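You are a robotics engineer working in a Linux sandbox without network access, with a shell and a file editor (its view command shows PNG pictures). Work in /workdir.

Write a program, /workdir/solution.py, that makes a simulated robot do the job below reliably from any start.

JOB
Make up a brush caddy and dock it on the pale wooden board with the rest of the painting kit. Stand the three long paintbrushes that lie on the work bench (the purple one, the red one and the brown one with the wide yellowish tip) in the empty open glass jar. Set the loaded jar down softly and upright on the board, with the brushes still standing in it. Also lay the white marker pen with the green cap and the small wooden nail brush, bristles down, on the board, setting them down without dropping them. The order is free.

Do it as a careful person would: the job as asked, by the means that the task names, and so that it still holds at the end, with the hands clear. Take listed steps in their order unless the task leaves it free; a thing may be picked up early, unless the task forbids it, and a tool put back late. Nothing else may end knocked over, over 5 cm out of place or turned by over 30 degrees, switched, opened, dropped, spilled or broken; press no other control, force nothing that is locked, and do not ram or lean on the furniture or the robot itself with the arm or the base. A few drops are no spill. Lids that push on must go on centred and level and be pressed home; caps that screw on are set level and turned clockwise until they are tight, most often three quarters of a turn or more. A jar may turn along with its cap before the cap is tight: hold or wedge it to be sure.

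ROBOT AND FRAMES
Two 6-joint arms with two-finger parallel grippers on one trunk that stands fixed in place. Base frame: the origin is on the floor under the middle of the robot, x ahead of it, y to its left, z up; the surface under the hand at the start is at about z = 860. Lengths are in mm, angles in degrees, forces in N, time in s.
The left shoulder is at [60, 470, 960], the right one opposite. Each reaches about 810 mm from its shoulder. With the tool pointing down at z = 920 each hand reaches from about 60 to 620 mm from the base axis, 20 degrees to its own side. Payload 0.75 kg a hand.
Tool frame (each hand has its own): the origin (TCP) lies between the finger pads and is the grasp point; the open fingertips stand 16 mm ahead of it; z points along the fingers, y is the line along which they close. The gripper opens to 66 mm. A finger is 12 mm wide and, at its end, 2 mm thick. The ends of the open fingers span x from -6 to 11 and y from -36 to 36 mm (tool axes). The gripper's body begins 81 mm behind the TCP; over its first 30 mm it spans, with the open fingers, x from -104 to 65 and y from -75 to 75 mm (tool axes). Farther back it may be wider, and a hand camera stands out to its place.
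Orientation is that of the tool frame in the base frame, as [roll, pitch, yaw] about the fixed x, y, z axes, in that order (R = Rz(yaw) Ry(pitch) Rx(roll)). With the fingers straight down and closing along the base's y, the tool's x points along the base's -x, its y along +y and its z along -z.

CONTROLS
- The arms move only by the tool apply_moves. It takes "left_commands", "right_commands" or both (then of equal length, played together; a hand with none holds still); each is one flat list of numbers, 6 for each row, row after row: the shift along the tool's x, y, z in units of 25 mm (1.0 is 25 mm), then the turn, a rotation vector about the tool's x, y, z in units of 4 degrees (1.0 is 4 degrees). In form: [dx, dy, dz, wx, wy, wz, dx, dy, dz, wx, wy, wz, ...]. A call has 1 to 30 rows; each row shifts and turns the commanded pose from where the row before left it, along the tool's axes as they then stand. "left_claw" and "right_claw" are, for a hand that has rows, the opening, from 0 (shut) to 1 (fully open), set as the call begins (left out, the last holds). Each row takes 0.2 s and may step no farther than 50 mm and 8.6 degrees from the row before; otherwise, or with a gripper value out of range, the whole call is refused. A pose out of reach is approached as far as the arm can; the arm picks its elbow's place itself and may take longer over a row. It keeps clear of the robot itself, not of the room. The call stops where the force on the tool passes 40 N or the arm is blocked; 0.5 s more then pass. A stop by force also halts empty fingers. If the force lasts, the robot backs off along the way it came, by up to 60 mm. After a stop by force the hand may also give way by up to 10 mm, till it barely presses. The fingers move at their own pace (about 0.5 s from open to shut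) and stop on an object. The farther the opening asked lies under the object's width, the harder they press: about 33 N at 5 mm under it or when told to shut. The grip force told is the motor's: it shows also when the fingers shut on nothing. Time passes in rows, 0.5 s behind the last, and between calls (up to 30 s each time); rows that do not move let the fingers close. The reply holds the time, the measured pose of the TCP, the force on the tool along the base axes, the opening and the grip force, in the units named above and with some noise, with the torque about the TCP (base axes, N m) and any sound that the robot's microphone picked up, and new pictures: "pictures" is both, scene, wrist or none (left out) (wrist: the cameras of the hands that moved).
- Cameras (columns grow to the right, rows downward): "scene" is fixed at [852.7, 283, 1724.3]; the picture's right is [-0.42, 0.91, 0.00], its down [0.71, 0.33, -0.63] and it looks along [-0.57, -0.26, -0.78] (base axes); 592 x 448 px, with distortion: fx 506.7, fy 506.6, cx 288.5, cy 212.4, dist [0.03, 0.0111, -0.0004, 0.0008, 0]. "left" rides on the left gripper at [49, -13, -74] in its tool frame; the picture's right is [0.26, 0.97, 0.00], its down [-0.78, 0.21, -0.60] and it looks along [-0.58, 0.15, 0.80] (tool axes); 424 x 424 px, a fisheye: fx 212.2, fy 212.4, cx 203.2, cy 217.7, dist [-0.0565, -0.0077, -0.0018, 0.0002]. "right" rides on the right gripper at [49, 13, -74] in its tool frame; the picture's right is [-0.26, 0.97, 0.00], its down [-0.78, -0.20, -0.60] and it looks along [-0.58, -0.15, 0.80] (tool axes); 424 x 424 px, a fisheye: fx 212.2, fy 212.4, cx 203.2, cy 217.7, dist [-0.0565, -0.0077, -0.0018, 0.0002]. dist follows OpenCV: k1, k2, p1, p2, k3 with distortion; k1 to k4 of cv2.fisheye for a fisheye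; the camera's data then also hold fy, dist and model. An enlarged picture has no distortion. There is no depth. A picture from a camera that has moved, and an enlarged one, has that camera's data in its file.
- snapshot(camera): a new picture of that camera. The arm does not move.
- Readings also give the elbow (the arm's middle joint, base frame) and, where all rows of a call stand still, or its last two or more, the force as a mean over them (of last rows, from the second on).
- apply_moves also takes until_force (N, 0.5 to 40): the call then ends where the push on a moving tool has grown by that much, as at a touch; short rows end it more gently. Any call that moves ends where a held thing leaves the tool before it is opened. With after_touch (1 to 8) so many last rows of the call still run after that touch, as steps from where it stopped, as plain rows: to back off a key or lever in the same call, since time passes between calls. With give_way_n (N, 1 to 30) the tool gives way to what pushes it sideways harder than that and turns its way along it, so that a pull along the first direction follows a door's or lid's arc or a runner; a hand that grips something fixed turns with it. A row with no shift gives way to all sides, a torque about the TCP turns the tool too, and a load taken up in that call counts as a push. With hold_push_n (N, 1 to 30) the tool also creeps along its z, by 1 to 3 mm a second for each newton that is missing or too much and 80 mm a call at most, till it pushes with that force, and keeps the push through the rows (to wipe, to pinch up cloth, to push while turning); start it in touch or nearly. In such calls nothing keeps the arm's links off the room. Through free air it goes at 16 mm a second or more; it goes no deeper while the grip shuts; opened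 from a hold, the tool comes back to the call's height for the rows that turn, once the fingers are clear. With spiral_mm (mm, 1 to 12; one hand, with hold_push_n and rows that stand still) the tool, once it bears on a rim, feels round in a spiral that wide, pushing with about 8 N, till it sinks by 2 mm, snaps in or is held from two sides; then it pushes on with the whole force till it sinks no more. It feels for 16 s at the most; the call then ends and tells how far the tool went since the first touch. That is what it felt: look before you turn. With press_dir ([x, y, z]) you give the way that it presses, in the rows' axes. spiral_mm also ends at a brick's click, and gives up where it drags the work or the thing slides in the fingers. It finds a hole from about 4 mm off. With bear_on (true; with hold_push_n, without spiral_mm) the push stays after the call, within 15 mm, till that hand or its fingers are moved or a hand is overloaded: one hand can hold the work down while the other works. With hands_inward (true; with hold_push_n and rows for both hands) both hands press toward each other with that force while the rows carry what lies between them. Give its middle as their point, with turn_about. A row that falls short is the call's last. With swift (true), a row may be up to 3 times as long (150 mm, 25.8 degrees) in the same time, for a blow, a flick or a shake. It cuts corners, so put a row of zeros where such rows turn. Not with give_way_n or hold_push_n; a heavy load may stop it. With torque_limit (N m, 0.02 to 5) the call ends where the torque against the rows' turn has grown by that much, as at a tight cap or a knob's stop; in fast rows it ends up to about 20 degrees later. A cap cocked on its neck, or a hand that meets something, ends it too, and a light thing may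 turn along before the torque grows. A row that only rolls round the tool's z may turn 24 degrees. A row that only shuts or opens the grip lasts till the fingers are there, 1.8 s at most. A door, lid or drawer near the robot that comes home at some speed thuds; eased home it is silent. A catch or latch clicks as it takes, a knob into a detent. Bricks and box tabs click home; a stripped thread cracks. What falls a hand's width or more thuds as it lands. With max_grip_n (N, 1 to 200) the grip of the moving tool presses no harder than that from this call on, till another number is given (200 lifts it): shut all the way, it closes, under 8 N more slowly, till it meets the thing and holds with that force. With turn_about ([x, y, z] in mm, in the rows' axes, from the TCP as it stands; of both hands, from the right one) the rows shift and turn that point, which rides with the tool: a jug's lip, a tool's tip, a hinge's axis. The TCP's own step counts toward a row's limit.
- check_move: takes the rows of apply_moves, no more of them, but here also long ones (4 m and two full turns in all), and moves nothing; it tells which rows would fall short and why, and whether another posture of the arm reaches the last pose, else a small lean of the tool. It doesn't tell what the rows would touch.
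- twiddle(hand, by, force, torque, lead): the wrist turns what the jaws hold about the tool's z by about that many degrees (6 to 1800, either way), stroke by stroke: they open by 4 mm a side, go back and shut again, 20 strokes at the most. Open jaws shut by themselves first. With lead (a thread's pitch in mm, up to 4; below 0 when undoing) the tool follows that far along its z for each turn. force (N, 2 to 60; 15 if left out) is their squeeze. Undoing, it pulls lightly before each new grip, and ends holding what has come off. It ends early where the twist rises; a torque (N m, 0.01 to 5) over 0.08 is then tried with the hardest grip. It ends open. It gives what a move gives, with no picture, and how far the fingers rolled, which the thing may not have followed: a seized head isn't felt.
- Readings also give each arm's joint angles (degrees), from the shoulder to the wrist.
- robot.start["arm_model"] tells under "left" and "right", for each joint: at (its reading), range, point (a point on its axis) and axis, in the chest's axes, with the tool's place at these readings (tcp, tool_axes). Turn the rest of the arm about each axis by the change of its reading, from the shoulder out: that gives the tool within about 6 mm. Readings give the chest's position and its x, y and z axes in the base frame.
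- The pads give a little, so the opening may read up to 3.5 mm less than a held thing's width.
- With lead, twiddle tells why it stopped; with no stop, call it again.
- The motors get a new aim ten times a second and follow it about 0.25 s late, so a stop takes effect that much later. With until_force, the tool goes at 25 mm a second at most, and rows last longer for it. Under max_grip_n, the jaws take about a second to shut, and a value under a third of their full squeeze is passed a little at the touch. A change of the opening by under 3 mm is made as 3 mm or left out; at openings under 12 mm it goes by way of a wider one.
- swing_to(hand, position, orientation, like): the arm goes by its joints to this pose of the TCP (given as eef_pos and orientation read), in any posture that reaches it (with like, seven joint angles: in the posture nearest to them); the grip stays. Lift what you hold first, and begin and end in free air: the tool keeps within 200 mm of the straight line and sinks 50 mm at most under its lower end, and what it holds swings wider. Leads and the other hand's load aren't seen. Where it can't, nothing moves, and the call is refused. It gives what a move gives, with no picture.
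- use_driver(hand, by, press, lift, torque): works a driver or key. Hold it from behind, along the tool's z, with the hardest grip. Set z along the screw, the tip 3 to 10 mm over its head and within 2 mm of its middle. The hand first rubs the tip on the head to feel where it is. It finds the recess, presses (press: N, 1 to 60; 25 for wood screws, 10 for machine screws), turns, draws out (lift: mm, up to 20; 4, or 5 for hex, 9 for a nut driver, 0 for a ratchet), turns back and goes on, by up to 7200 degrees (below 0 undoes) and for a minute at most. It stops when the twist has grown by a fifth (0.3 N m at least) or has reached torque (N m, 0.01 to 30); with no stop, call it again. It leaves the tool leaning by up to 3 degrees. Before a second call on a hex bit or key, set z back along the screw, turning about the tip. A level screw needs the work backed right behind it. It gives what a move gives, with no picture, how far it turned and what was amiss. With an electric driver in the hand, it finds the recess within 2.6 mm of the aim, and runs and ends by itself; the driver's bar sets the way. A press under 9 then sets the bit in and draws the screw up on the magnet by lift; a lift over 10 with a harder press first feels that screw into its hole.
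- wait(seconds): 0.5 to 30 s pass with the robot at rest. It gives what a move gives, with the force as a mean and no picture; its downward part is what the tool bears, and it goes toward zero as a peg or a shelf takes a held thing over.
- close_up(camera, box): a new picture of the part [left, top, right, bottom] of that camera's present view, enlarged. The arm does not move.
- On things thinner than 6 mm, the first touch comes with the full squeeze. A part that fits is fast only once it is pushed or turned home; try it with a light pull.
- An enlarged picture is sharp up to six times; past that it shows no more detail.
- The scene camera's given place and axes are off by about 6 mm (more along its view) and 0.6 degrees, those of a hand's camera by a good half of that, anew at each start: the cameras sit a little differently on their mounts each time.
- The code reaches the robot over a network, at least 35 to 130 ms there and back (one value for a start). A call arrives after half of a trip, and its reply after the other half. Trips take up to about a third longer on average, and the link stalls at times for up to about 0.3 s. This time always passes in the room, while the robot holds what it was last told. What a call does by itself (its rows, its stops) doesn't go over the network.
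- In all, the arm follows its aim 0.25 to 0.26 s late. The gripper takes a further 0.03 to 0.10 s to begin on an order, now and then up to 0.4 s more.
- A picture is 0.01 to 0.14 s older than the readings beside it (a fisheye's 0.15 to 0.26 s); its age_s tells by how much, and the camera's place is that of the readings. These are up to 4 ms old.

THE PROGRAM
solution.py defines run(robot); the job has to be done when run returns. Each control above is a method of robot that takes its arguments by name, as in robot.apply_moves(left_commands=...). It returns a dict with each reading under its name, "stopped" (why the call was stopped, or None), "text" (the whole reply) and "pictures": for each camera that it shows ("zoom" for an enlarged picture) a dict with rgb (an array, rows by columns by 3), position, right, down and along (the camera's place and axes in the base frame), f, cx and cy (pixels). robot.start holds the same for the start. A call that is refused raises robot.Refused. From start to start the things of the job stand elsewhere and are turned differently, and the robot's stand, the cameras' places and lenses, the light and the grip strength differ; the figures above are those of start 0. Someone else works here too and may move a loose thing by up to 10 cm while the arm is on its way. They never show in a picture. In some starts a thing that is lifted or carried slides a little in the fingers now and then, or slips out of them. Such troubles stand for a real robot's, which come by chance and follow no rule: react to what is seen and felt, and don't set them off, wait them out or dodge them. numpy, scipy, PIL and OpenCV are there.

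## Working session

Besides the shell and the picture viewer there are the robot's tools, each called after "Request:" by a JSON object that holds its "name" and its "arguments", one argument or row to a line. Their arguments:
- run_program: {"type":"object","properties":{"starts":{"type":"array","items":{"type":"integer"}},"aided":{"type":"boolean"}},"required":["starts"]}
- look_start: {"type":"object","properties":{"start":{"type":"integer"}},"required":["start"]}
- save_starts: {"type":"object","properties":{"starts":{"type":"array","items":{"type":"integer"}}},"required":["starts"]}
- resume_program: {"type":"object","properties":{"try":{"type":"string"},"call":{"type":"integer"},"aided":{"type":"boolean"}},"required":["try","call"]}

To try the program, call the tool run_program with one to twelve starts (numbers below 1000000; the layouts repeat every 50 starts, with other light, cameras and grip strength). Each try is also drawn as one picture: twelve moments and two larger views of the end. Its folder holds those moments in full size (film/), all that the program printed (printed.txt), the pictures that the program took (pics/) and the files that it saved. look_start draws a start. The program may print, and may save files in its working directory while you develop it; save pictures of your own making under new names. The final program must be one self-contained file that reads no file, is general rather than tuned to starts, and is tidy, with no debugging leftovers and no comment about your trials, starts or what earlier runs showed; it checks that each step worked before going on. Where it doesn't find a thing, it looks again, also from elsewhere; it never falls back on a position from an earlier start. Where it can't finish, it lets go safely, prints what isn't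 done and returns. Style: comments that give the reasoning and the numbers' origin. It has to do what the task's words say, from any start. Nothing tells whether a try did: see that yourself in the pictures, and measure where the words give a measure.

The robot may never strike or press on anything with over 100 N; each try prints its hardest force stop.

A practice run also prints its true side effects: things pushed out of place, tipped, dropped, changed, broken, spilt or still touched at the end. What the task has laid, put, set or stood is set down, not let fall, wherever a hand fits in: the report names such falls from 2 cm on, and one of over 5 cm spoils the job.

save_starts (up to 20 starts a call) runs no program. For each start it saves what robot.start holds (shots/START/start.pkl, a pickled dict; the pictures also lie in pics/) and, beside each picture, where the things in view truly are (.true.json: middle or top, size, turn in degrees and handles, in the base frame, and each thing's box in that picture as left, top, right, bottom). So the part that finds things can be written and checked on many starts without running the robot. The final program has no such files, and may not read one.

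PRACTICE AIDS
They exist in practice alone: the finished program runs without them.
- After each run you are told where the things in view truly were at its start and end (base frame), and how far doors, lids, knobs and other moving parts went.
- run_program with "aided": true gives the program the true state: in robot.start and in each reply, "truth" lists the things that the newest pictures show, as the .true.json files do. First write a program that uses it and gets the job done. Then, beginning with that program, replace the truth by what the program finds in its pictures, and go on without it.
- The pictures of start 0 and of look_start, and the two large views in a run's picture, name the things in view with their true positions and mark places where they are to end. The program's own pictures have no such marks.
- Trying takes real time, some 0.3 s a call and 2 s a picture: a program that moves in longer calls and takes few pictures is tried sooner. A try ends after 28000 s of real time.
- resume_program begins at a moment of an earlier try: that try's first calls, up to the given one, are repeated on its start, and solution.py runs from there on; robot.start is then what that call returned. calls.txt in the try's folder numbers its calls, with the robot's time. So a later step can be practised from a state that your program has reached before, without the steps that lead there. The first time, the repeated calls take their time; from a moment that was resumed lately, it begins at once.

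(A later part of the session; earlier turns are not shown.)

View /workdir/view/a.png

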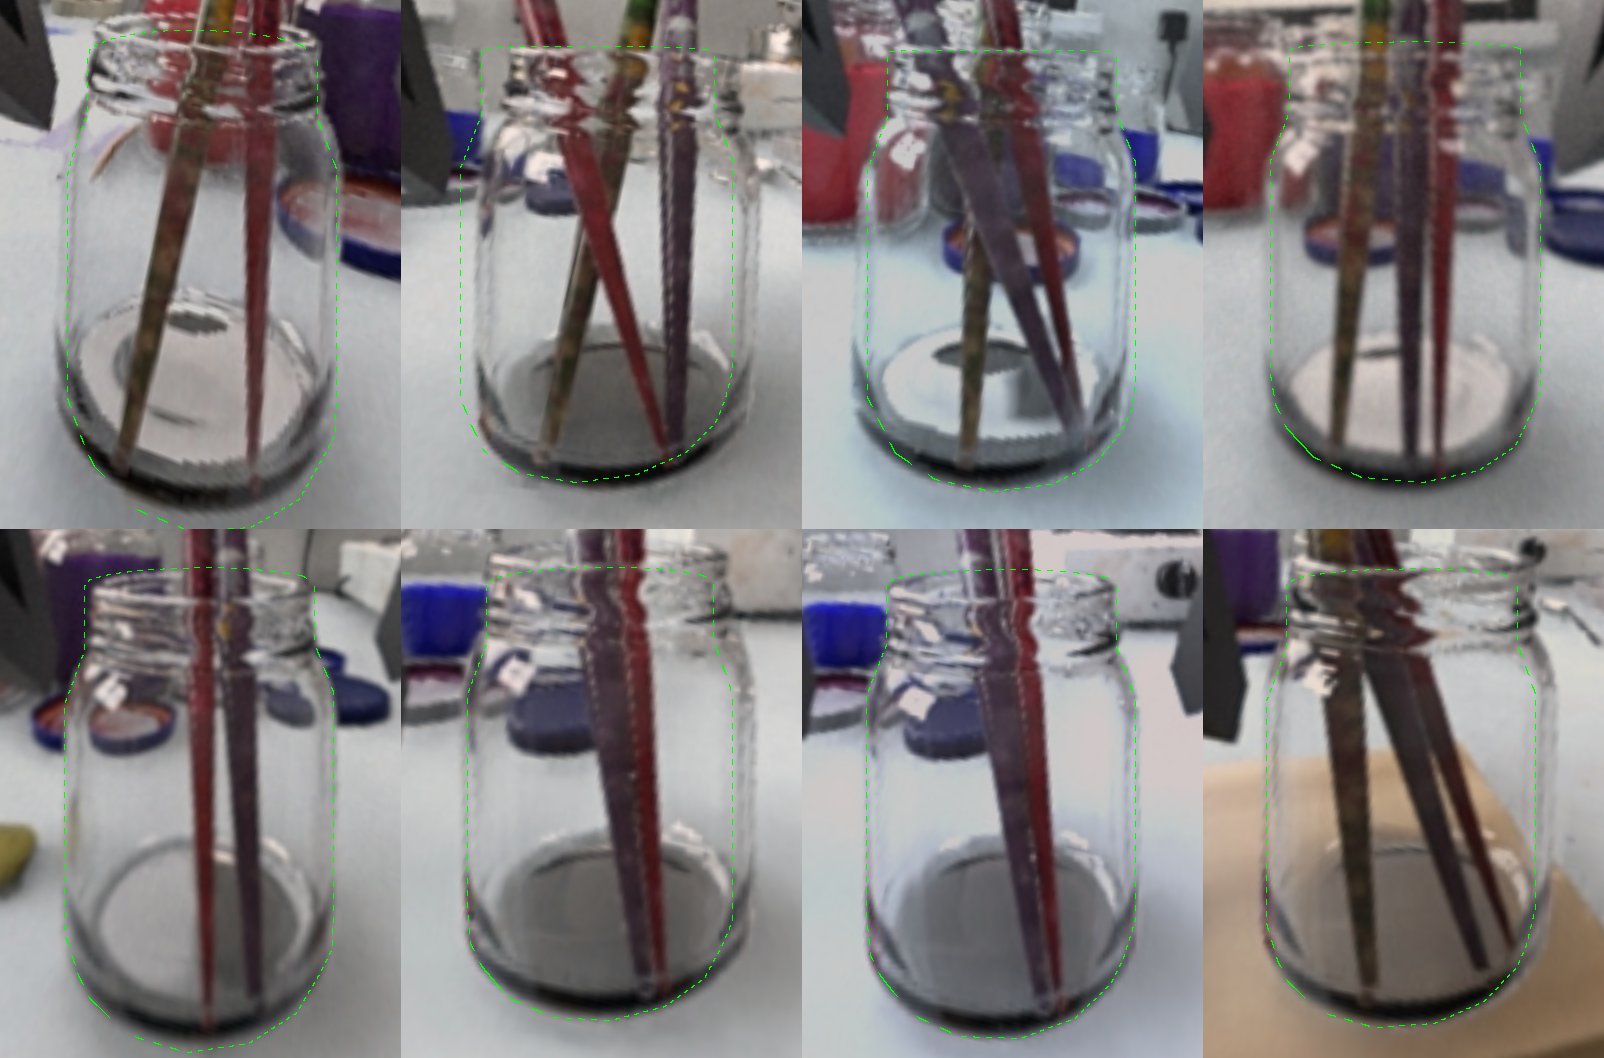

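```bash
cd /workdir; wc -l dev/*.py; cat dev/build.sh; cat dev/p0_head.py dev/p1_geom.py
```

```text
   14 dev/common.py
   23 dev/dbg.py
  104 dev/dbg2.py
    4 dev/ed.py
   14 dev/logsheet.py
   19 dev/overlay.py
    9 dev/p0_head.py
  104 dev/p1_geom.py
  473 dev/p2_vision.py
  142 dev/p3_arm.py
  138 dev/p4_scene.py
  232 dev/p5_plan.py
  332 dev/p6_job.py
   34 dev/probe_arm.py
   24 dev/probe_head.py
   72 dev/probe_phys.py
   33 dev/probe_push.py
   10 dev/sheet.py
   50 dev/truepose.py
 1831 total
cd /workdir
cat dev/p[0-6]_*.py > solution.py
[ "$1" = dev ] && cat dev/dbg2.py >> solution.py
python3 -c "import solution"
import copy
from collections import Counter
from itertools import product

import cv2
import numpy as np
from scipy.spatial import ConvexHull
from scipy.spatial.transform import Rotation

# ------------------------------------------------------------------ geometry

UP = np.array([0.0, 0.0, 1.0])


def turn(axis, degrees):
    return Rotation.from_rotvec(np.asarray(axis, float) * np.radians(degrees)).as_matrix()


def heading(degrees):
    return np.array([np.cos(np.radians(degrees)), np.sin(np.radians(degrees)), 0.0])


def bearing(v):
    return float(np.degrees(np.arctan2(v[1], v[0])))


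def wrap(degrees, period=360.0):
    return (degrees + period / 2) % period - period / 2


def unit(v):
    return v / np.linalg.norm(v)


def at_height(p, z):
    return np.array([p[0], p[1], z], float)


def tool_axes(azimuth, tilt):
    """Fingers down with the tool's x along `azimuth`, then leant by `tilt` toward that side.

    A negative tilt leans the other way, which puts the hand camera underneath."""
    h, t = heading(azimuth), np.radians(tilt)
    x, z = h * np.cos(t) + UP * np.sin(t), h * np.sin(t) - UP * np.cos(t)
    return np.column_stack([x, np.cross(z, x), z])


# Link lengths and joint ranges as robot.start["arm_model"] gives them.
SHOULDER = {"left": np.array([60.0, 470.0, 960.0]), "right": np.array([60.0, -470.0, 960.0])}
UPPER_ARM, FOREARM, WRIST_TO_TCP, ELBOW_OFFSET = 305.9, 300.0, 199.8, 11.3
JOINT_LOW = np.array([-175, -104, 2, -175, -105, -175.0])
JOINT_HIGH = np.array([175, 70, 178, 175, 126, 175.0])
STRAIGHT_WRIST = np.array([[0, 0, 1], [0, 1, 0], [-1, 0, 0.0]])


def joints_for(side, p, R):
    """Joint angles (elbow up, wrist bent downward) for a tool pose, or None out of reach."""
    w = p - WRIST_TO_TCP * R[:, 2] - SHOULDER[side]
    d = np.linalg.norm(w)
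    if not 120 < d < UPPER_ARM + FOREARM:
        return None
    rise = np.degrees(np.arcsin(w[2] / d))
    upper = rise + np.degrees(np.arccos((UPPER_ARM**2 + d**2 - FOREARM**2) / (2 * UPPER_ARM * d)))
    fore = rise - np.degrees(np.arccos((FOREARM**2 + d**2 - UPPER_ARM**2) / (2 * FOREARM * d)))
    M = (turn(UP, bearing(w)) @ turn([0, 1, 0], -fore)).T @ R @ STRAIGHT_WRIST.T
    wrist = np.degrees([np.arctan2(M[1, 0], -M[2, 0]), np.arccos(np.clip(M[0, 0], -1, 1)),
                        np.arctan2(M[0, 1], M[0, 2])])
    shoulder = 90 - upper - ELBOW_OFFSET
    return np.array([bearing(w), shoulder, 90 - shoulder - fore, *wrist])


def pose_at(side, q):
    """The tool's place and axes at the joint angles q."""
    waist = turn(UP, q[0])
    upper = waist @ turn([0, 1, 0], q[1] + ELBOW_OFFSET - 90)
    fore = waist @ turn([0, 1, 0], q[1] + q[2] - 90)
    R = fore @ turn([1, 0, 0], q[3]) @ turn([0, 1, 0], q[4]) @ turn([1, 0, 0], q[5]) @ STRAIGHT_WRIST
    return SHOULDER[side] + UPPER_ARM * upper[:, 0] + FOREARM * fore[:, 0] + WRIST_TO_TCP * R[:, 2], R


def reachable(side, p, R):
    """Joints for a pose that lies well inside every limit, else None.

    The wrist stays bent by 14 degrees or more: near straight, a small step of the
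    tool takes a half turn of the forearm. The elbow stays 15 degrees short of stretched."""
    q = joints_for(side, p, R)
    if q is None or np.any(q < JOINT_LOW + 4) or np.any(q > JOINT_HIGH - 3) or q[4] < 14 or q[2] < 26:
        return None
    return q


FINGER_TIP = 16.0       # ahead of the TCP
FINGER_ENDS = [0, 1, 5, 6]      # the front two of each finger's five pieces


def block(x, y, z):
    return np.array([(a, b, c) for a in x for b in y for c in z], float)


def finger_bodies(gap):
    """Both fingers in the tool frame, as convex pieces: they widen and thicken behind the tips."""
    # Along the tool's z: the place, half the width and the thickness.
    stations = [(FINGER_TIP, 3, 2), (4, 7, 6.5), (-10, 12, 12), (-35, 21, 20), (-52, 28, 24), (-72, 28, 24)]
    return [np.vstack([block((-w, w), (side * gap / 2, side * (gap / 2 + t)), [z]) for z, w, t in pair])
            for side in (-1, 1) for pair in zip(stations, stations[1:])]


def hand_bodies(gap):
    """The whole hand in the tool frame: fingers, their rail, the two cameras' mounts and the wrist."""
    return finger_bodies(gap) + [block((-24, 24), (-75, 75), (-100, -72)), block((-112, -24), (-25, 25), (-135, -83)),
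                                 block((24, 65), (-24, 24), (-100, -70)), block((-40, 25), (-35, 35), (-200, -100))]
```

```bash
cd /workdir; cat dev/p2_vision.py
```

```text
# -------------------------------------------------------------------- things

BENCH_Z = 860.0
BOARD_HEIGHT, JAR_HEIGHT = 18.0, 86.0
JAR_RADIUS, RIM_RADIUS, MOUTH_RADIUS = 33.5, 28.0, 23.0


def rod(*stations):
    """Outline from (distance along the thing, width) pairs."""
    s = np.array(stations, float)
    return np.vstack([s * [1, 0.5], s[::-1] * [1, -0.5]])


def slab(length, width, corner):
    """Outline of a rectangle with rounded corners."""
    a = np.radians(np.concatenate([np.linspace(k, k + 90, 5) for k in (0, 90, 180, 270)]))
    signs = np.repeat([[1, 1], [-1, 1], [-1, -1], [1, -1]], 5, axis=0)
    return signs * [length / 2 - corner, width / 2 - corner] + corner * np.column_stack([np.cos(a), np.sin(a)])


def circle(radius):
    return slab(2 * radius, 2 * radius, radius)


# Shapes in mm, measured in rectified close-ups; +x runs to the bristles or to the cap.
# cue: the map it shows in. level: height of the outline that is matched, above its support.
# enough: the score that confirms it. hue: (R - G, B - G) of a handle, in logs, against the bench.
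# grip: the point that the fingers take, `ahead` of the TCP; it is `width` thick, and they come `gap` apart.
HANDLE = dict(cue="thin", level=5, height=10, enough=0.6, ahead=11, width=9, gap=34)
THINGS = {
    "board": dict(cue="wood", level=BOARD_HEIGHT, height=BOARD_HEIGHT, enough=0.35, outline=slab(180, 130, 1)),
    "jar": dict(cue="glass", level=JAR_HEIGHT - 1, height=JAR_HEIGHT, enough=0.45, outline=circle(JAR_RADIUS),
                grip=(0, 0, 81), ahead=7, width=58, gap=66),
    "nail brush": dict(cue="wood", level=32, height=34, enough=0.5, outline=slab(95, 36, 12),
                       grip=(0, 0, 25), ahead=7, width=36, gap=62),
    "marker": dict(cue="green", level=9, height=18, enough=0.45, outline=rod((-67.5, 18), (67.5, 18)),
                   grip=(2, 0, 9), ahead=7, width=18, gap=42),
    "purple brush": dict(HANDLE, grip=(20, 0, 5), hue=(0.22, 0.17), outline=rod(
        (-103, 3.5), (-45, 9), (-10, 10), (45, 9.5), (83, 14), (103, 16))),
    "red brush": dict(HANDLE, grip=(26, 0, 5), hue=(0.56, 0.1), outline=rod(
        (-97, 2.5), (-45, 7), (0, 9.5), (50, 9), (82, 13), (97, 14))),
    "brown brush": dict(HANDLE, grip=(18, 0, 5), hue=(0.22, -0.25), outline=rod(
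        (-99.5, 3), (-35, 9.5), (30, 9.5), (66, 14), (90, 22), (99.5, 18))),
}
BRUSHES = ["purple brush", "red brush", "brown brush"]


class Sighting:
    """Where a thing was seen: `p` is the point of its support under its middle."""

    def __init__(self, name, p, yaw=0.0, score=0.0):
        self.name, self.p, self.yaw, self.score = name, np.asarray(p, float), float(yaw), float(score)

    def place(self, points):
        """Points of the thing's own frame in the base frame."""
        points = np.atleast_2d(np.asarray(points, float))
        return self.p + points @ turn(UP, self.yaw)[:, :points.shape[1]].T

    def body(self, margin=0.0):
        """Corners of the prism that holds the thing, `margin` wider all round."""
        outline = THINGS[self.name]["outline"]
        foot = self.place(outline + margin * np.sign(outline))
        return np.vstack([foot, foot + UP * THINGS[self.name]["height"]])

    def contour(self):
        """Points whose hull is the thing as it shows against a plain ground."""
        if self.name == "jar":
            return np.vstack(jar_bodies(self.p))
        outline = THINGS[self.name]["outline"]
        if self.name == "marker":       # a cylinder
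            a = np.radians(np.arange(0, 360, 30))
            return self.place([(x, 9 * np.cos(b), 9 + 9 * np.sin(b)) for x in outline[:2, 0] for b in a])
        # The nail brush's wood ends 16 mm above the bench, where its bristles begin.
        heights = (16, 32) if self.name == "nail brush" else (0, THINGS[self.name]["height"])
        return np.vstack([self.place(outline) + UP * height for height in heights])

    def ring(self, height, scale=1.0):
        """Points about 5 mm apart along the outline, `height` above the support."""
        corners = THINGS[self.name]["outline"] * scale
        corners = np.vstack([corners, corners[:1]])
        run = np.append(0, np.cumsum(np.linalg.norm(np.diff(corners, axis=0), axis=1)))
        steps = np.arange(0, run[-1], 5)
        return self.place(np.column_stack([np.interp(steps, run, c) for c in corners.T])) + UP * height

    def surface(self):
        """Points on the thing's sides and top."""
        top = THINGS[self.name]["height"]
        return np.vstack([self.ring(z) for z in np.arange(top, 0, -15)] + [self.ring(top, s) for s in (0.3, 0.65)])

    def inset(self, points):
        """How far the outermost of the points lies inside this thing's rectangle, seen from above."""
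        own = (np.atleast_2d(points) - self.p) @ turn(UP, self.yaw)
        return (THINGS[self.name]["outline"].max(0) - np.abs(own[:, :2])).min()


# -------------------------------------------------------------------- seeing

UNSURE = 0.35       # a point out of sight speaks neither for a thing nor against it


def ramp(values, low, high):
    return np.clip((values - low) / (high - low), 0, 1).astype(np.float32)


def disc(pixels):
    size = int(round(pixels)) | 1
    return cv2.getStructuringElement(cv2.MORPH_ELLIPSE, (size, size))


def filled(shape, outlines):
    """Outlines (in pixels) drawn into a 0/1 image."""
    image = np.zeros(shape, np.uint8)
    for outline in outlines:
        cv2.fillPoly(image, [np.round(np.asarray(outline) * 16).astype(np.int32)], 1, shift=4)
    return image


def hull(points):
    return cv2.convexHull(np.asarray(points, np.float32))[:, 0]


class View:
    """A picture with its camera. `hidden` are convex bodies that block the view."""

    def __init__(self, picture, hidden=()):
        self.camera = picture
        self.position = np.asarray(picture["position"], float)
        self.axes = np.column_stack([picture[k] for k in ("right", "down", "along")])
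        self.rgb = np.asarray(picture["rgb"], np.float32)
        shape = self.rgb.shape[:2]
        self.clear = 1 - filled(shape, [hull(self.project(body)) for body in hidden])
        if picture.get("model") == "fisheye":
            # The lens draws a circle as wide as the picture; the corners stay black.
            v, u = np.indices(shape)
            self.clear[np.hypot(u - shape[1] / 2, v - shape[0] / 2) > shape[0] / 2 - 5] = 0
        self.white = np.ones(3, np.float32)
        colours, seen = self.sample(self.grid(np.array([430, 0, BENCH_Z]), (220, 600), 5))
        if seen.sum() > 20:
            # The pale blue bench is the brightest thing in blue; wood has two thirds of that.
            blue = colours[..., 2]
            self.white = np.median(colours[seen & (blue > 0.85 * np.percentile(blue[seen], 97))], axis=0)

    def without(self, bodies):
        """The same view with more bodies blocking it."""
        view = copy.copy(self)
        view.clear = self.clear & ~filled(self.clear.shape, [hull(self.project(body)) for body in bodies])
        return view

    def project(self, points):
        c = self.camera
        x, y, z = np.moveaxis((np.asarray(points, float) - self.position) @ self.axes, -1, 0)
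        if c.get("model") == "fisheye":
            k, r = c["dist"], np.hypot(x, y) + 1e-9
            t = np.minimum(np.arctan2(r, z), 1.5)
            scale = t * (1 + k[0] * t**2 + k[1] * t**4 + k[2] * t**6 + k[3] * t**8) / r
            x, y = x * scale, y * scale
        else:
            x, y = x / np.maximum(z, 1), y / np.maximum(z, 1)
            if c.get("dist") is not None:
                k, r2 = c["dist"], np.minimum(x * x + y * y, 2)
                scale = 1 + k[0] * r2 + k[1] * r2**2 + k[4] * r2**3
                x, y = (x * scale + 2 * k[2] * x * y + k[3] * (r2 + 2 * x * x),
                        y * scale + k[2] * (r2 + 2 * y * y) + 2 * k[3] * x * y)
        return np.stack([c["cx"] + c["f"] * x, c["cy"] + c.get("fy", c["f"]) * y], -1)

    @staticmethod
    def grid(centre, half, mm, axes=np.eye(3)):
        """Points of a plane about `centre`: columns along axes[:, 0], rows along axes[:, 1]."""
        nu, nv = (int(round(h / mm)) for h in half)
        v, u = np.mgrid[-nv:nv + 1, -nu:nu + 1] * float(mm)
        return centre + u[..., None] * axes[:, 0] + v[..., None] * axes[:, 1]

    def sample(self, points, mm=0.0):
        """Colours (1 is the bench's) at a grid of points, and which of the points are in sight."""
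        at = np.clip(self.project(points), -5, 2000).astype(np.float32)
        rgb = self.rgb
        middle = points[points.shape[0] // 2, points.shape[1] // 2]
        pixels = mm * self.camera["f"] / np.linalg.norm(middle - self.position)
        if pixels > 1.5:                # a coarse grid would skip thin lines
            rgb = cv2.GaussianBlur(rgb, (0, 0), 0.35 * pixels)
        colours = cv2.remap(rgb, at[..., 0], at[..., 1], cv2.INTER_LINEAR, borderMode=cv2.BORDER_REPLICATE)
        seen = cv2.remap(self.clear, at[..., 0], at[..., 1], cv2.INTER_NEAREST) > 0
        return (colours + 4) / self.white, seen

    def cast(self, points, through, normal=UP):
        """Where the camera's rays through the points meet a plane."""
        rays = np.asarray(points, float) - self.position
        return self.position + rays * ((through - self.position) @ normal / (rays @ normal))[..., None]

    def tilted(self, pivot, about_x, about_y):
        """The view as it would be if the hand were tilted about a point by so many degrees."""
        view, spin = copy.copy(self), turn([1, 0, 0], about_x) @ turn([0, 1, 0], about_y)
        view.position, view.axes = pivot + spin @ (self.position - pivot), spin @ self.axes
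        return view


def surroundings(colours, pixels):
    """The colours with every dark feature narrower than `pixels` painted over."""
    smooth = cv2.GaussianBlur(colours, (0, 0), 0.8)
    return cv2.morphologyEx(smooth, cv2.MORPH_CLOSE, np.ones((int(pixels) | 1,) * 2, np.uint8))


def cue_map(cue, view, points, mm):
    """How much each point of a grid looks like a kind of thing: 0 to 1, UNSURE where it can't be told."""
    colours, seen = view.sample(points, mm)
    r, g, b = np.moveaxis(np.log(colours), -1, 0)
    if cue == "thin":       # brushes keep under 0.6 of the light in some channel, shadows over 0.85
        backdrop = surroundings(colours, 28 / mm)
        likeness, sure = ramp((colours / backdrop).min(-1), 0.85, 0.6), backdrop[..., 1] > 0.45
    elif cue == "green":
        likeness, sure = ramp(g - np.maximum(r, b), 0.06, 0.22), True
    elif cue == "wood":     # where the picture is overexposed, wood keeps only a fifth of its colour
        gain = 1 + 4 * ramp(view.white.min(), 250, 258) * ramp(g, -0.1, -0.03)
        likeness = ramp((r - b) * gain, 0.12, 0.3) * ramp((g - b) * gain, 0.05, 0.15)
        # Dark wood may be a side in the shade or the floor beyond the bench.
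        likeness, sure = likeness * (1 - (1 - UNSURE) * ramp(r, -0.45, -0.7)), True
    elif cue == "lines":    # the edges of glass refract into lines a millimetre wide
        grey = np.clip(128 + 70 * g, 0, 255).astype(np.uint8)
        fine = np.abs(grey / 70 - cv2.medianBlur(grey, int(4 / mm) | 1) / 70)
        likeness, sure = ramp(cv2.GaussianBlur(fine, (0, 0), 0.8 / mm), 0.02, 0.1), True
    else:                   # seen through the glass, the bench is a neutral grey, 0.5 to 0.75 as bright
        likeness = (ramp((colours / surroundings(colours, 100 / mm)).mean(-1), 0.92, 0.72)
                    * ramp(g, -1.3, -0.95) * ramp(colours.max(-1) / colours.min(-1), 1.4, 1.2))
        sure = True
    return np.where(seen & sure, likeness, UNSURE).astype(np.float32)


def edge_field(image, faint):
    """Edges as vectors at twice their angle, so that it doesn't matter which side is the brighter.

    Their length nears 1 where the slope per pixel is well over `faint`."""
    down, right = np.gradient(cv2.GaussianBlur(image.astype(np.float32), (0, 0), 1), axis=(0, 1))
    slope = np.atleast_3d(right + 1j * down)
    field = (slope**2).sum(-1) / ((np.abs(slope)**2).sum(-1) + faint**2)
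    return np.dstack([field.real, field.imag]).astype(np.float32)


def edge_map(view, points, mm):
    """The sharp edges on a grid of points; shadows and wood grain change by under 0.03 a mm."""
    colours, seen = view.sample(points, mm)
    return edge_field(np.log(colours + 0.05), 0.06 * mm) * seen[..., None]


def change_map(view, before, points):
    """How much a grid of points differs from an earlier view, the hand's soft shadows aside."""
    (now, seen), (then, seen_then) = view.sample(points), before.sample(points)
    change = cv2.GaussianBlur(np.log((now + 0.05) / (then + 0.05)), (0, 0), 1)
    # A shadow dims all colours alike, by a fifth at most.
    likeness = np.maximum(ramp(np.abs(change).max(-1), 0.18, 0.4), ramp(np.ptp(change, axis=-1), 0.1, 0.25))
    # The dark hand and handles don't show against what was dark before.
    likeness = np.where(then[..., 1] < 0.45, np.maximum(likeness, UNSURE), likeness)
    return np.where(seen & seen_then, likeness, UNSURE).astype(np.float32)


class Sheet:
    """A sheet through `centre`, on which bodies are drawn as the camera sees them. It is level unless given axes."""

    def __init__(self, view, centre, size, mm, axes=np.eye(3)):
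        self.view, self.centre, self.mm, self.half, self.axes = view, centre, mm, int(size / mm), axes

    def draw(self, *bodies, convex=True):
        outlines = [(self.view.cast(body, self.centre, self.axes[:, 2]) - self.centre) @ self.axes[:, :2] / self.mm + self.half
                    for body in bodies]
        return filled((2 * self.half + 1,) * 2, map(hull, outlines) if convex else outlines)

    def stencil(self, parts, body, beyond=None):
        """Weights that sum to 1 over the parts and to -1 over a 7 mm band round them, off the body."""
        band = cv2.dilate(np.max(parts, axis=0), disc(17 / self.mm)) & ~body
        gaps = [band] if beyond is None else [band, beyond]
        weights = sum(sign * m / max(m.sum(), 1) / len(masks)
                      for sign, masks in ((1.0, parts), (-1.0, gaps)) for m in masks)
        return self.cropped(weights)

    def outline(self, body, cover=0):
        """Weights for an edge map along a drawn body's outline, where `cover` doesn't hide it."""
        field = edge_field(body, 0.25) * np.atleast_3d(1 - cover)
        return self.cropped(field / max(np.linalg.norm(field, axis=-1).sum(), 1))

    def cropped(self, weights):
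        dv, du = np.abs(np.argwhere(weights)[:, :2] - self.half).max(0, initial=1)
        return weights[self.half - dv:self.half + dv + 1, self.half - du:self.half + du + 1].astype(np.float32)

    def scores(self, stencils, reach, cue_of):
        """The best score, and the stencil that gave it, for each shift within `reach` (x, y in mm)."""
        reach = np.round(np.broadcast_to(reach, 2) / self.mm).astype(int)
        half = reach + np.max([s.shape[1::-1] for s in stencils], axis=0) // 2
        cue = cue_of(View.grid(self.centre, half * self.mm, self.mm, self.axes))
        scores = []
        for weights in stencils:
            v, u = (np.array(cue.shape[:2]) - weights.shape[:2]) // 2 - reach[::-1]
            scores.append(cv2.matchTemplate(cue[v:cue.shape[0] - v, u:cue.shape[1] - u], weights, cv2.TM_CCORR))
        return np.max(scores, axis=0), np.argmax(scores, axis=0)

    def peak(self, scores):
        """The index of the best score and the shift that it stands for."""
        v, u = np.unravel_index(scores.argmax(), scores.shape)
        return (v, u), self.axes[:, :2] @ [u - scores.shape[1] // 2, v - scores.shape[0] // 2] * self.mm


def jar_bodies(foot):
    """The jar's neck and its belly."""
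    def rings(*layers):
        return np.vstack([Sighting("jar", foot + UP * z).place(circle(radius)) for radius, z in layers])

    return rings((RIM_RADIUS, JAR_HEIGHT - 1), (RIM_RADIUS, 66)), rings((RIM_RADIUS, 70), (32.5, 58), (32.5, 6), (30, 0))


def wood_on_wood(thing):
    """The nail brush has the board's colour; there only its outline shows."""
    return thing.name == "nail brush" and thing.p[2] > BENCH_Z


def stencil_of(sheet, thing):
    """The stencil of a thing of the job at a supposed place."""
    outline, level = THINGS[thing.name]["outline"], THINGS[thing.name]["level"]

    def layer(height, shape=outline):
        return thing.place(shape) + UP * height

    def piece(first, last):
        return sheet.draw(layer(level), convex=False) & sheet.draw(layer(level, rod((first, 30), (last, 30))))

    if thing.name in BRUSHES:   # weighted by length, not by area, or the slender end would hardly count
        body = cv2.dilate(sheet.draw(layer(1), layer(5), layer(9), convex=False), disc(3 / sheet.mm))
        return sheet.stencil([piece(u, u + 35) for u in range(-105, 105, 35)], body)
    if thing.name == "marker":  # its green cap and its green plug
        parts = [piece(22, 68), piece(-68, -57)]
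        return sheet.stencil(parts, parts[0] | parts[1])
    if thing.name == "jar":     # greyest at its foot
        body = sheet.draw(*jar_bodies(thing.p))
        return sheet.stencil([sheet.draw(layer(3, circle(30))), body], body)
    body = sheet.draw(thing.contour())
    if wood_on_wood(thing):
        return 1.5 * sheet.outline(body)    # its edges are faint: a true match gets two thirds
    return sheet.stencil([body & ~cv2.erode(body, disc(24 / sheet.mm))], body)


def scan(view, name, near, reach, yaws, mm, count=1):
    """The best matches of a thing within `reach` (x, y in mm) of `near`, at the given yaws."""
    kind = THINGS[name]
    sheet = Sheet(view, near + UP * kind["level"], 1.25 * kind["outline"].max() + 1.5 * kind["level"] + 15, mm)
    stencils = [stencil_of(sheet, Sighting(name, near, yaw)) for yaw in yaws]
    if wood_on_wood(Sighting(name, near)):
        scores, which = sheet.scores(stencils, reach, lambda points: edge_map(view, points, mm))
    else:
        scores, which = sheet.scores(stencils, reach, lambda points: cue_map(kind["cue"], view, points, mm))
    found = []
    for _ in range(count):
        at, shift = sheet.peak(scores)
        found.append(Sighting(name, near + shift, yaws[which[at]], scores[at]))
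        # Rule out this match, and the same streak matched farther along itself.
        zone = rod((-150, 22), (150, 22)) if name in BRUSHES else circle(35)
        gone = (found[-1].place(zone) - near)[:, :2] / mm + np.array(scores.shape[::-1]) // 2
        scores[filled(scores.shape, [gone]) > 0] = -1
    return found


def fit_rim(view, jar, reach):
    """The jar fitted in a close-up, by the fine lines of its rim and outline."""
    sheet = Sheet(view, jar.p + UP * (JAR_HEIGHT - 1), 150, 0.7)
    body = sheet.draw(*jar_bodies(jar.p))
    outer, inner = (sheet.draw(jar.place(circle(r)) + UP * (JAR_HEIGHT - 1)) for r in (RIM_RADIUS, MOUTH_RADIUS))
    stencil = sheet.stencil([outer & ~inner, body & ~cv2.erode(body, disc(6 / sheet.mm))], body)
    scores, _ = sheet.scores([stencil], reach, lambda points: cue_map("lines", view, points, sheet.mm))
    at, shift = sheet.peak(scores)
    return Sighting("jar", jar.p + shift, 0, scores[at])


def fit_tip(view, before, tip, axis, reach):
    """How far a hanging brush's tip appears from `tip`, at that height, and the score of the match."""
    sheet = Sheet(view, tip, 130, 0.7)
    stencils = []
    for swing in range(-15, 16, 5):
        along = turn(unit(view.position - tip), swing) @ axis
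        axes = np.array([along, unit(np.cross(along, view.position - tip))])
        point, shaft, body, beyond = (sheet.draw(tip + rod(*stations) @ axes) for stations in (
            [(1, 1.5), (20, 2)], [(20, 2), (60, 4)], [(-2, 6), (60, 13), (85, 14)], [(-22, 3), (-3, 3)]))
        stencils.append(sheet.stencil([point, shaft], body, beyond))
    scores, _ = sheet.scores(stencils, reach, lambda points: change_map(view, before, points))
    at, shift = sheet.peak(scores)
    return shift, scores[at]


def fit_fingers(view, before, p, R, gap, reach):
    """How far the open fingers appear from where they are read, at their height, and the score."""
    sheet = Sheet(view, p + R[:, 2] * FINGER_TIP, 200, 0.7)
    pieces = [sheet.draw(p + body @ R.T) for body in finger_bodies(gap)]
    stencil = sheet.stencil([pieces[k] for k in FINGER_ENDS], np.max(pieces, axis=0))
    scores, _ = sheet.scores([stencil], reach, lambda points: change_map(view, before, points))
    at, shift = sheet.peak(scores)
    return shift, scores[at]


def fit_jar(view, jar, reach):
    """The jar fitted from the side by a hand camera: its size gives the range, so the fit holds in height too."""
    ahead = unit(at_height(jar.p - view.position, 0))
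    sheet = Sheet(view, jar.p + UP * 40, 110, 0.8, np.column_stack([np.cross(UP, ahead), UP, ahead]))
    stencils, poses = [], list(product(np.arange(-reach, reach + 1, 2.5), (-4, 0, 4)))
    for farther, roll in poses:
        bodies = [(body - UP * 80) @ turn(ahead, roll).T + UP * 80 for body in jar_bodies(np.zeros(3))]
        stencils.append(sheet.outline(sheet.draw(*(jar.p + ahead * farther + body for body in bodies))))
    scores, which = sheet.scores(stencils, reach, lambda points: edge_map(view, points, sheet.mm))
    at, shift = sheet.peak(scores)
    return Sighting("jar", jar.p + ahead * poses[which[at]][0] + shift, 0, scores[at])


def fit_board(view, board, pivot):
    """The board fitted by a hand camera. The hand's tilt about `pivot` is sought too: it would shift far edges."""
    views = [view.tilted(pivot, *tilt) for tilt in product(range(-6, 7, 3), repeat=2)]
    return max((scan(tilted, "board", board.p, 26, board.yaw + np.arange(-6, 7, 3), 2)[0] for tilted in views),
               key=lambda fit: fit.score)


def strip(view, brush):
    """Colours and cue on a strip along a brush, in 1 mm steps: 25 rows across it, 191 columns along."""
    points = view.grid(brush.p + UP * 5, (125, 30), 1, turn(UP, brush.yaw))
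    return view.sample(points)[0][18:-18, 30:-30], cue_map("thin", view, points, 1)[18:-18, 30:-30]


def refine(view, rough, reach=8, swing=4, mm=1.0):
    """A rough sighting fitted more closely. A brush is also tried end for end."""
    yaws = rough.yaw + np.linspace(-swing, swing, 2 * int(swing) + 1)
    if rough.name not in BRUSHES:
        return scan(view, rough.name, rough.p, reach, yaws, mm)[0]
    fits = [scan(view, rough.name, rough.p, reach, yaws + flip, mm)[0] for flip in (0, 180)]
    for fit in fits:        # the head is the wider end; a pencil has no wider end
        cue = strip(view, fit)[1]
        fit.score += 0.4 * (cue[:, -30:].mean() - cue[:, :30].mean()) - hue_error(view, fit)
    return max(fits, key=lambda fit: fit.score)


def hue_error(view, brush):
    """How badly the colour of a streak's handle suits the brush that it is taken for."""
    colours, cue = (a[10:15, 40:130] for a in strip(view, brush))
    if np.sum(cue > 0.5) < 20:
        return 1.0
    r, g, b = np.log(colours[cue > 0.5].mean(0))
    hue = np.array([r - g, b - g]) / max(-g, 0.3)       # per unit of darkness, so that blur doesn't matter
    errors = {name: np.linalg.norm(hue - THINGS[name]["hue"]) for name in BRUSHES}
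    # Light and camera shift a hue by up to 0.2; the three handles lie 0.35 or more apart.
    return max(errors[brush.name] - 0.2, 0) + errors[brush.name] - min(errors.values())


# The part of the bench that the two arms cover: its middle and its half sizes.
WORK_MIDDLE, WORK_HALF = np.array([430.0, 0.0, BENCH_Z]), (260, 540)


def candidates(view, name):
    """The likeliest places of a thing anywhere on the bench, the best first."""
    if name in BRUSHES:         # a coarse match may lie far along the streak
        rough = scan(view, name, WORK_MIDDLE, WORK_HALF, np.arange(0, 360, 4), 2.5, count=6)
        fits = [refine(view, streak, reach=45, swing=3, mm=1.5) for streak in rough]
    else:
        yaws = {"jar": [0], "marker": np.arange(0, 360, 6)}.get(name, np.arange(0, 180, 8))
        rough = scan(view, name, WORK_MIDDLE, WORK_HALF, yaws, 2.5, count=3)
        fits = [refine(view, thing, swing=0 if name == "jar" else 6, mm=1.5) for thing in rough]
    return sorted(fits, key=lambda fit: -fit.score)[:3]


def clutter(view):
    """Points that may lie inside something tall: columns that hide the bench all the way from its level up.

    Nearer than x = 300 the bench may end. The pigment jars, the tallest things, are 115 mm high."""
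    feet = view.grid(np.array([550.0, 0.0, BENCH_Z]), (250, 650), 10)
    solid, points = True, []
    for height in range(0, 121, 10):
        colours, seen = view.sample(feet + UP * height, 4)
        solid = solid & seen & ((colours.min(-1) < 0.75) | (np.ptp(colours, axis=-1) > 0.15))
        if height in (40, 60, 80, 100, 120):
            points.append(feet[solid] + UP * height)
    return np.vstack(points)
```

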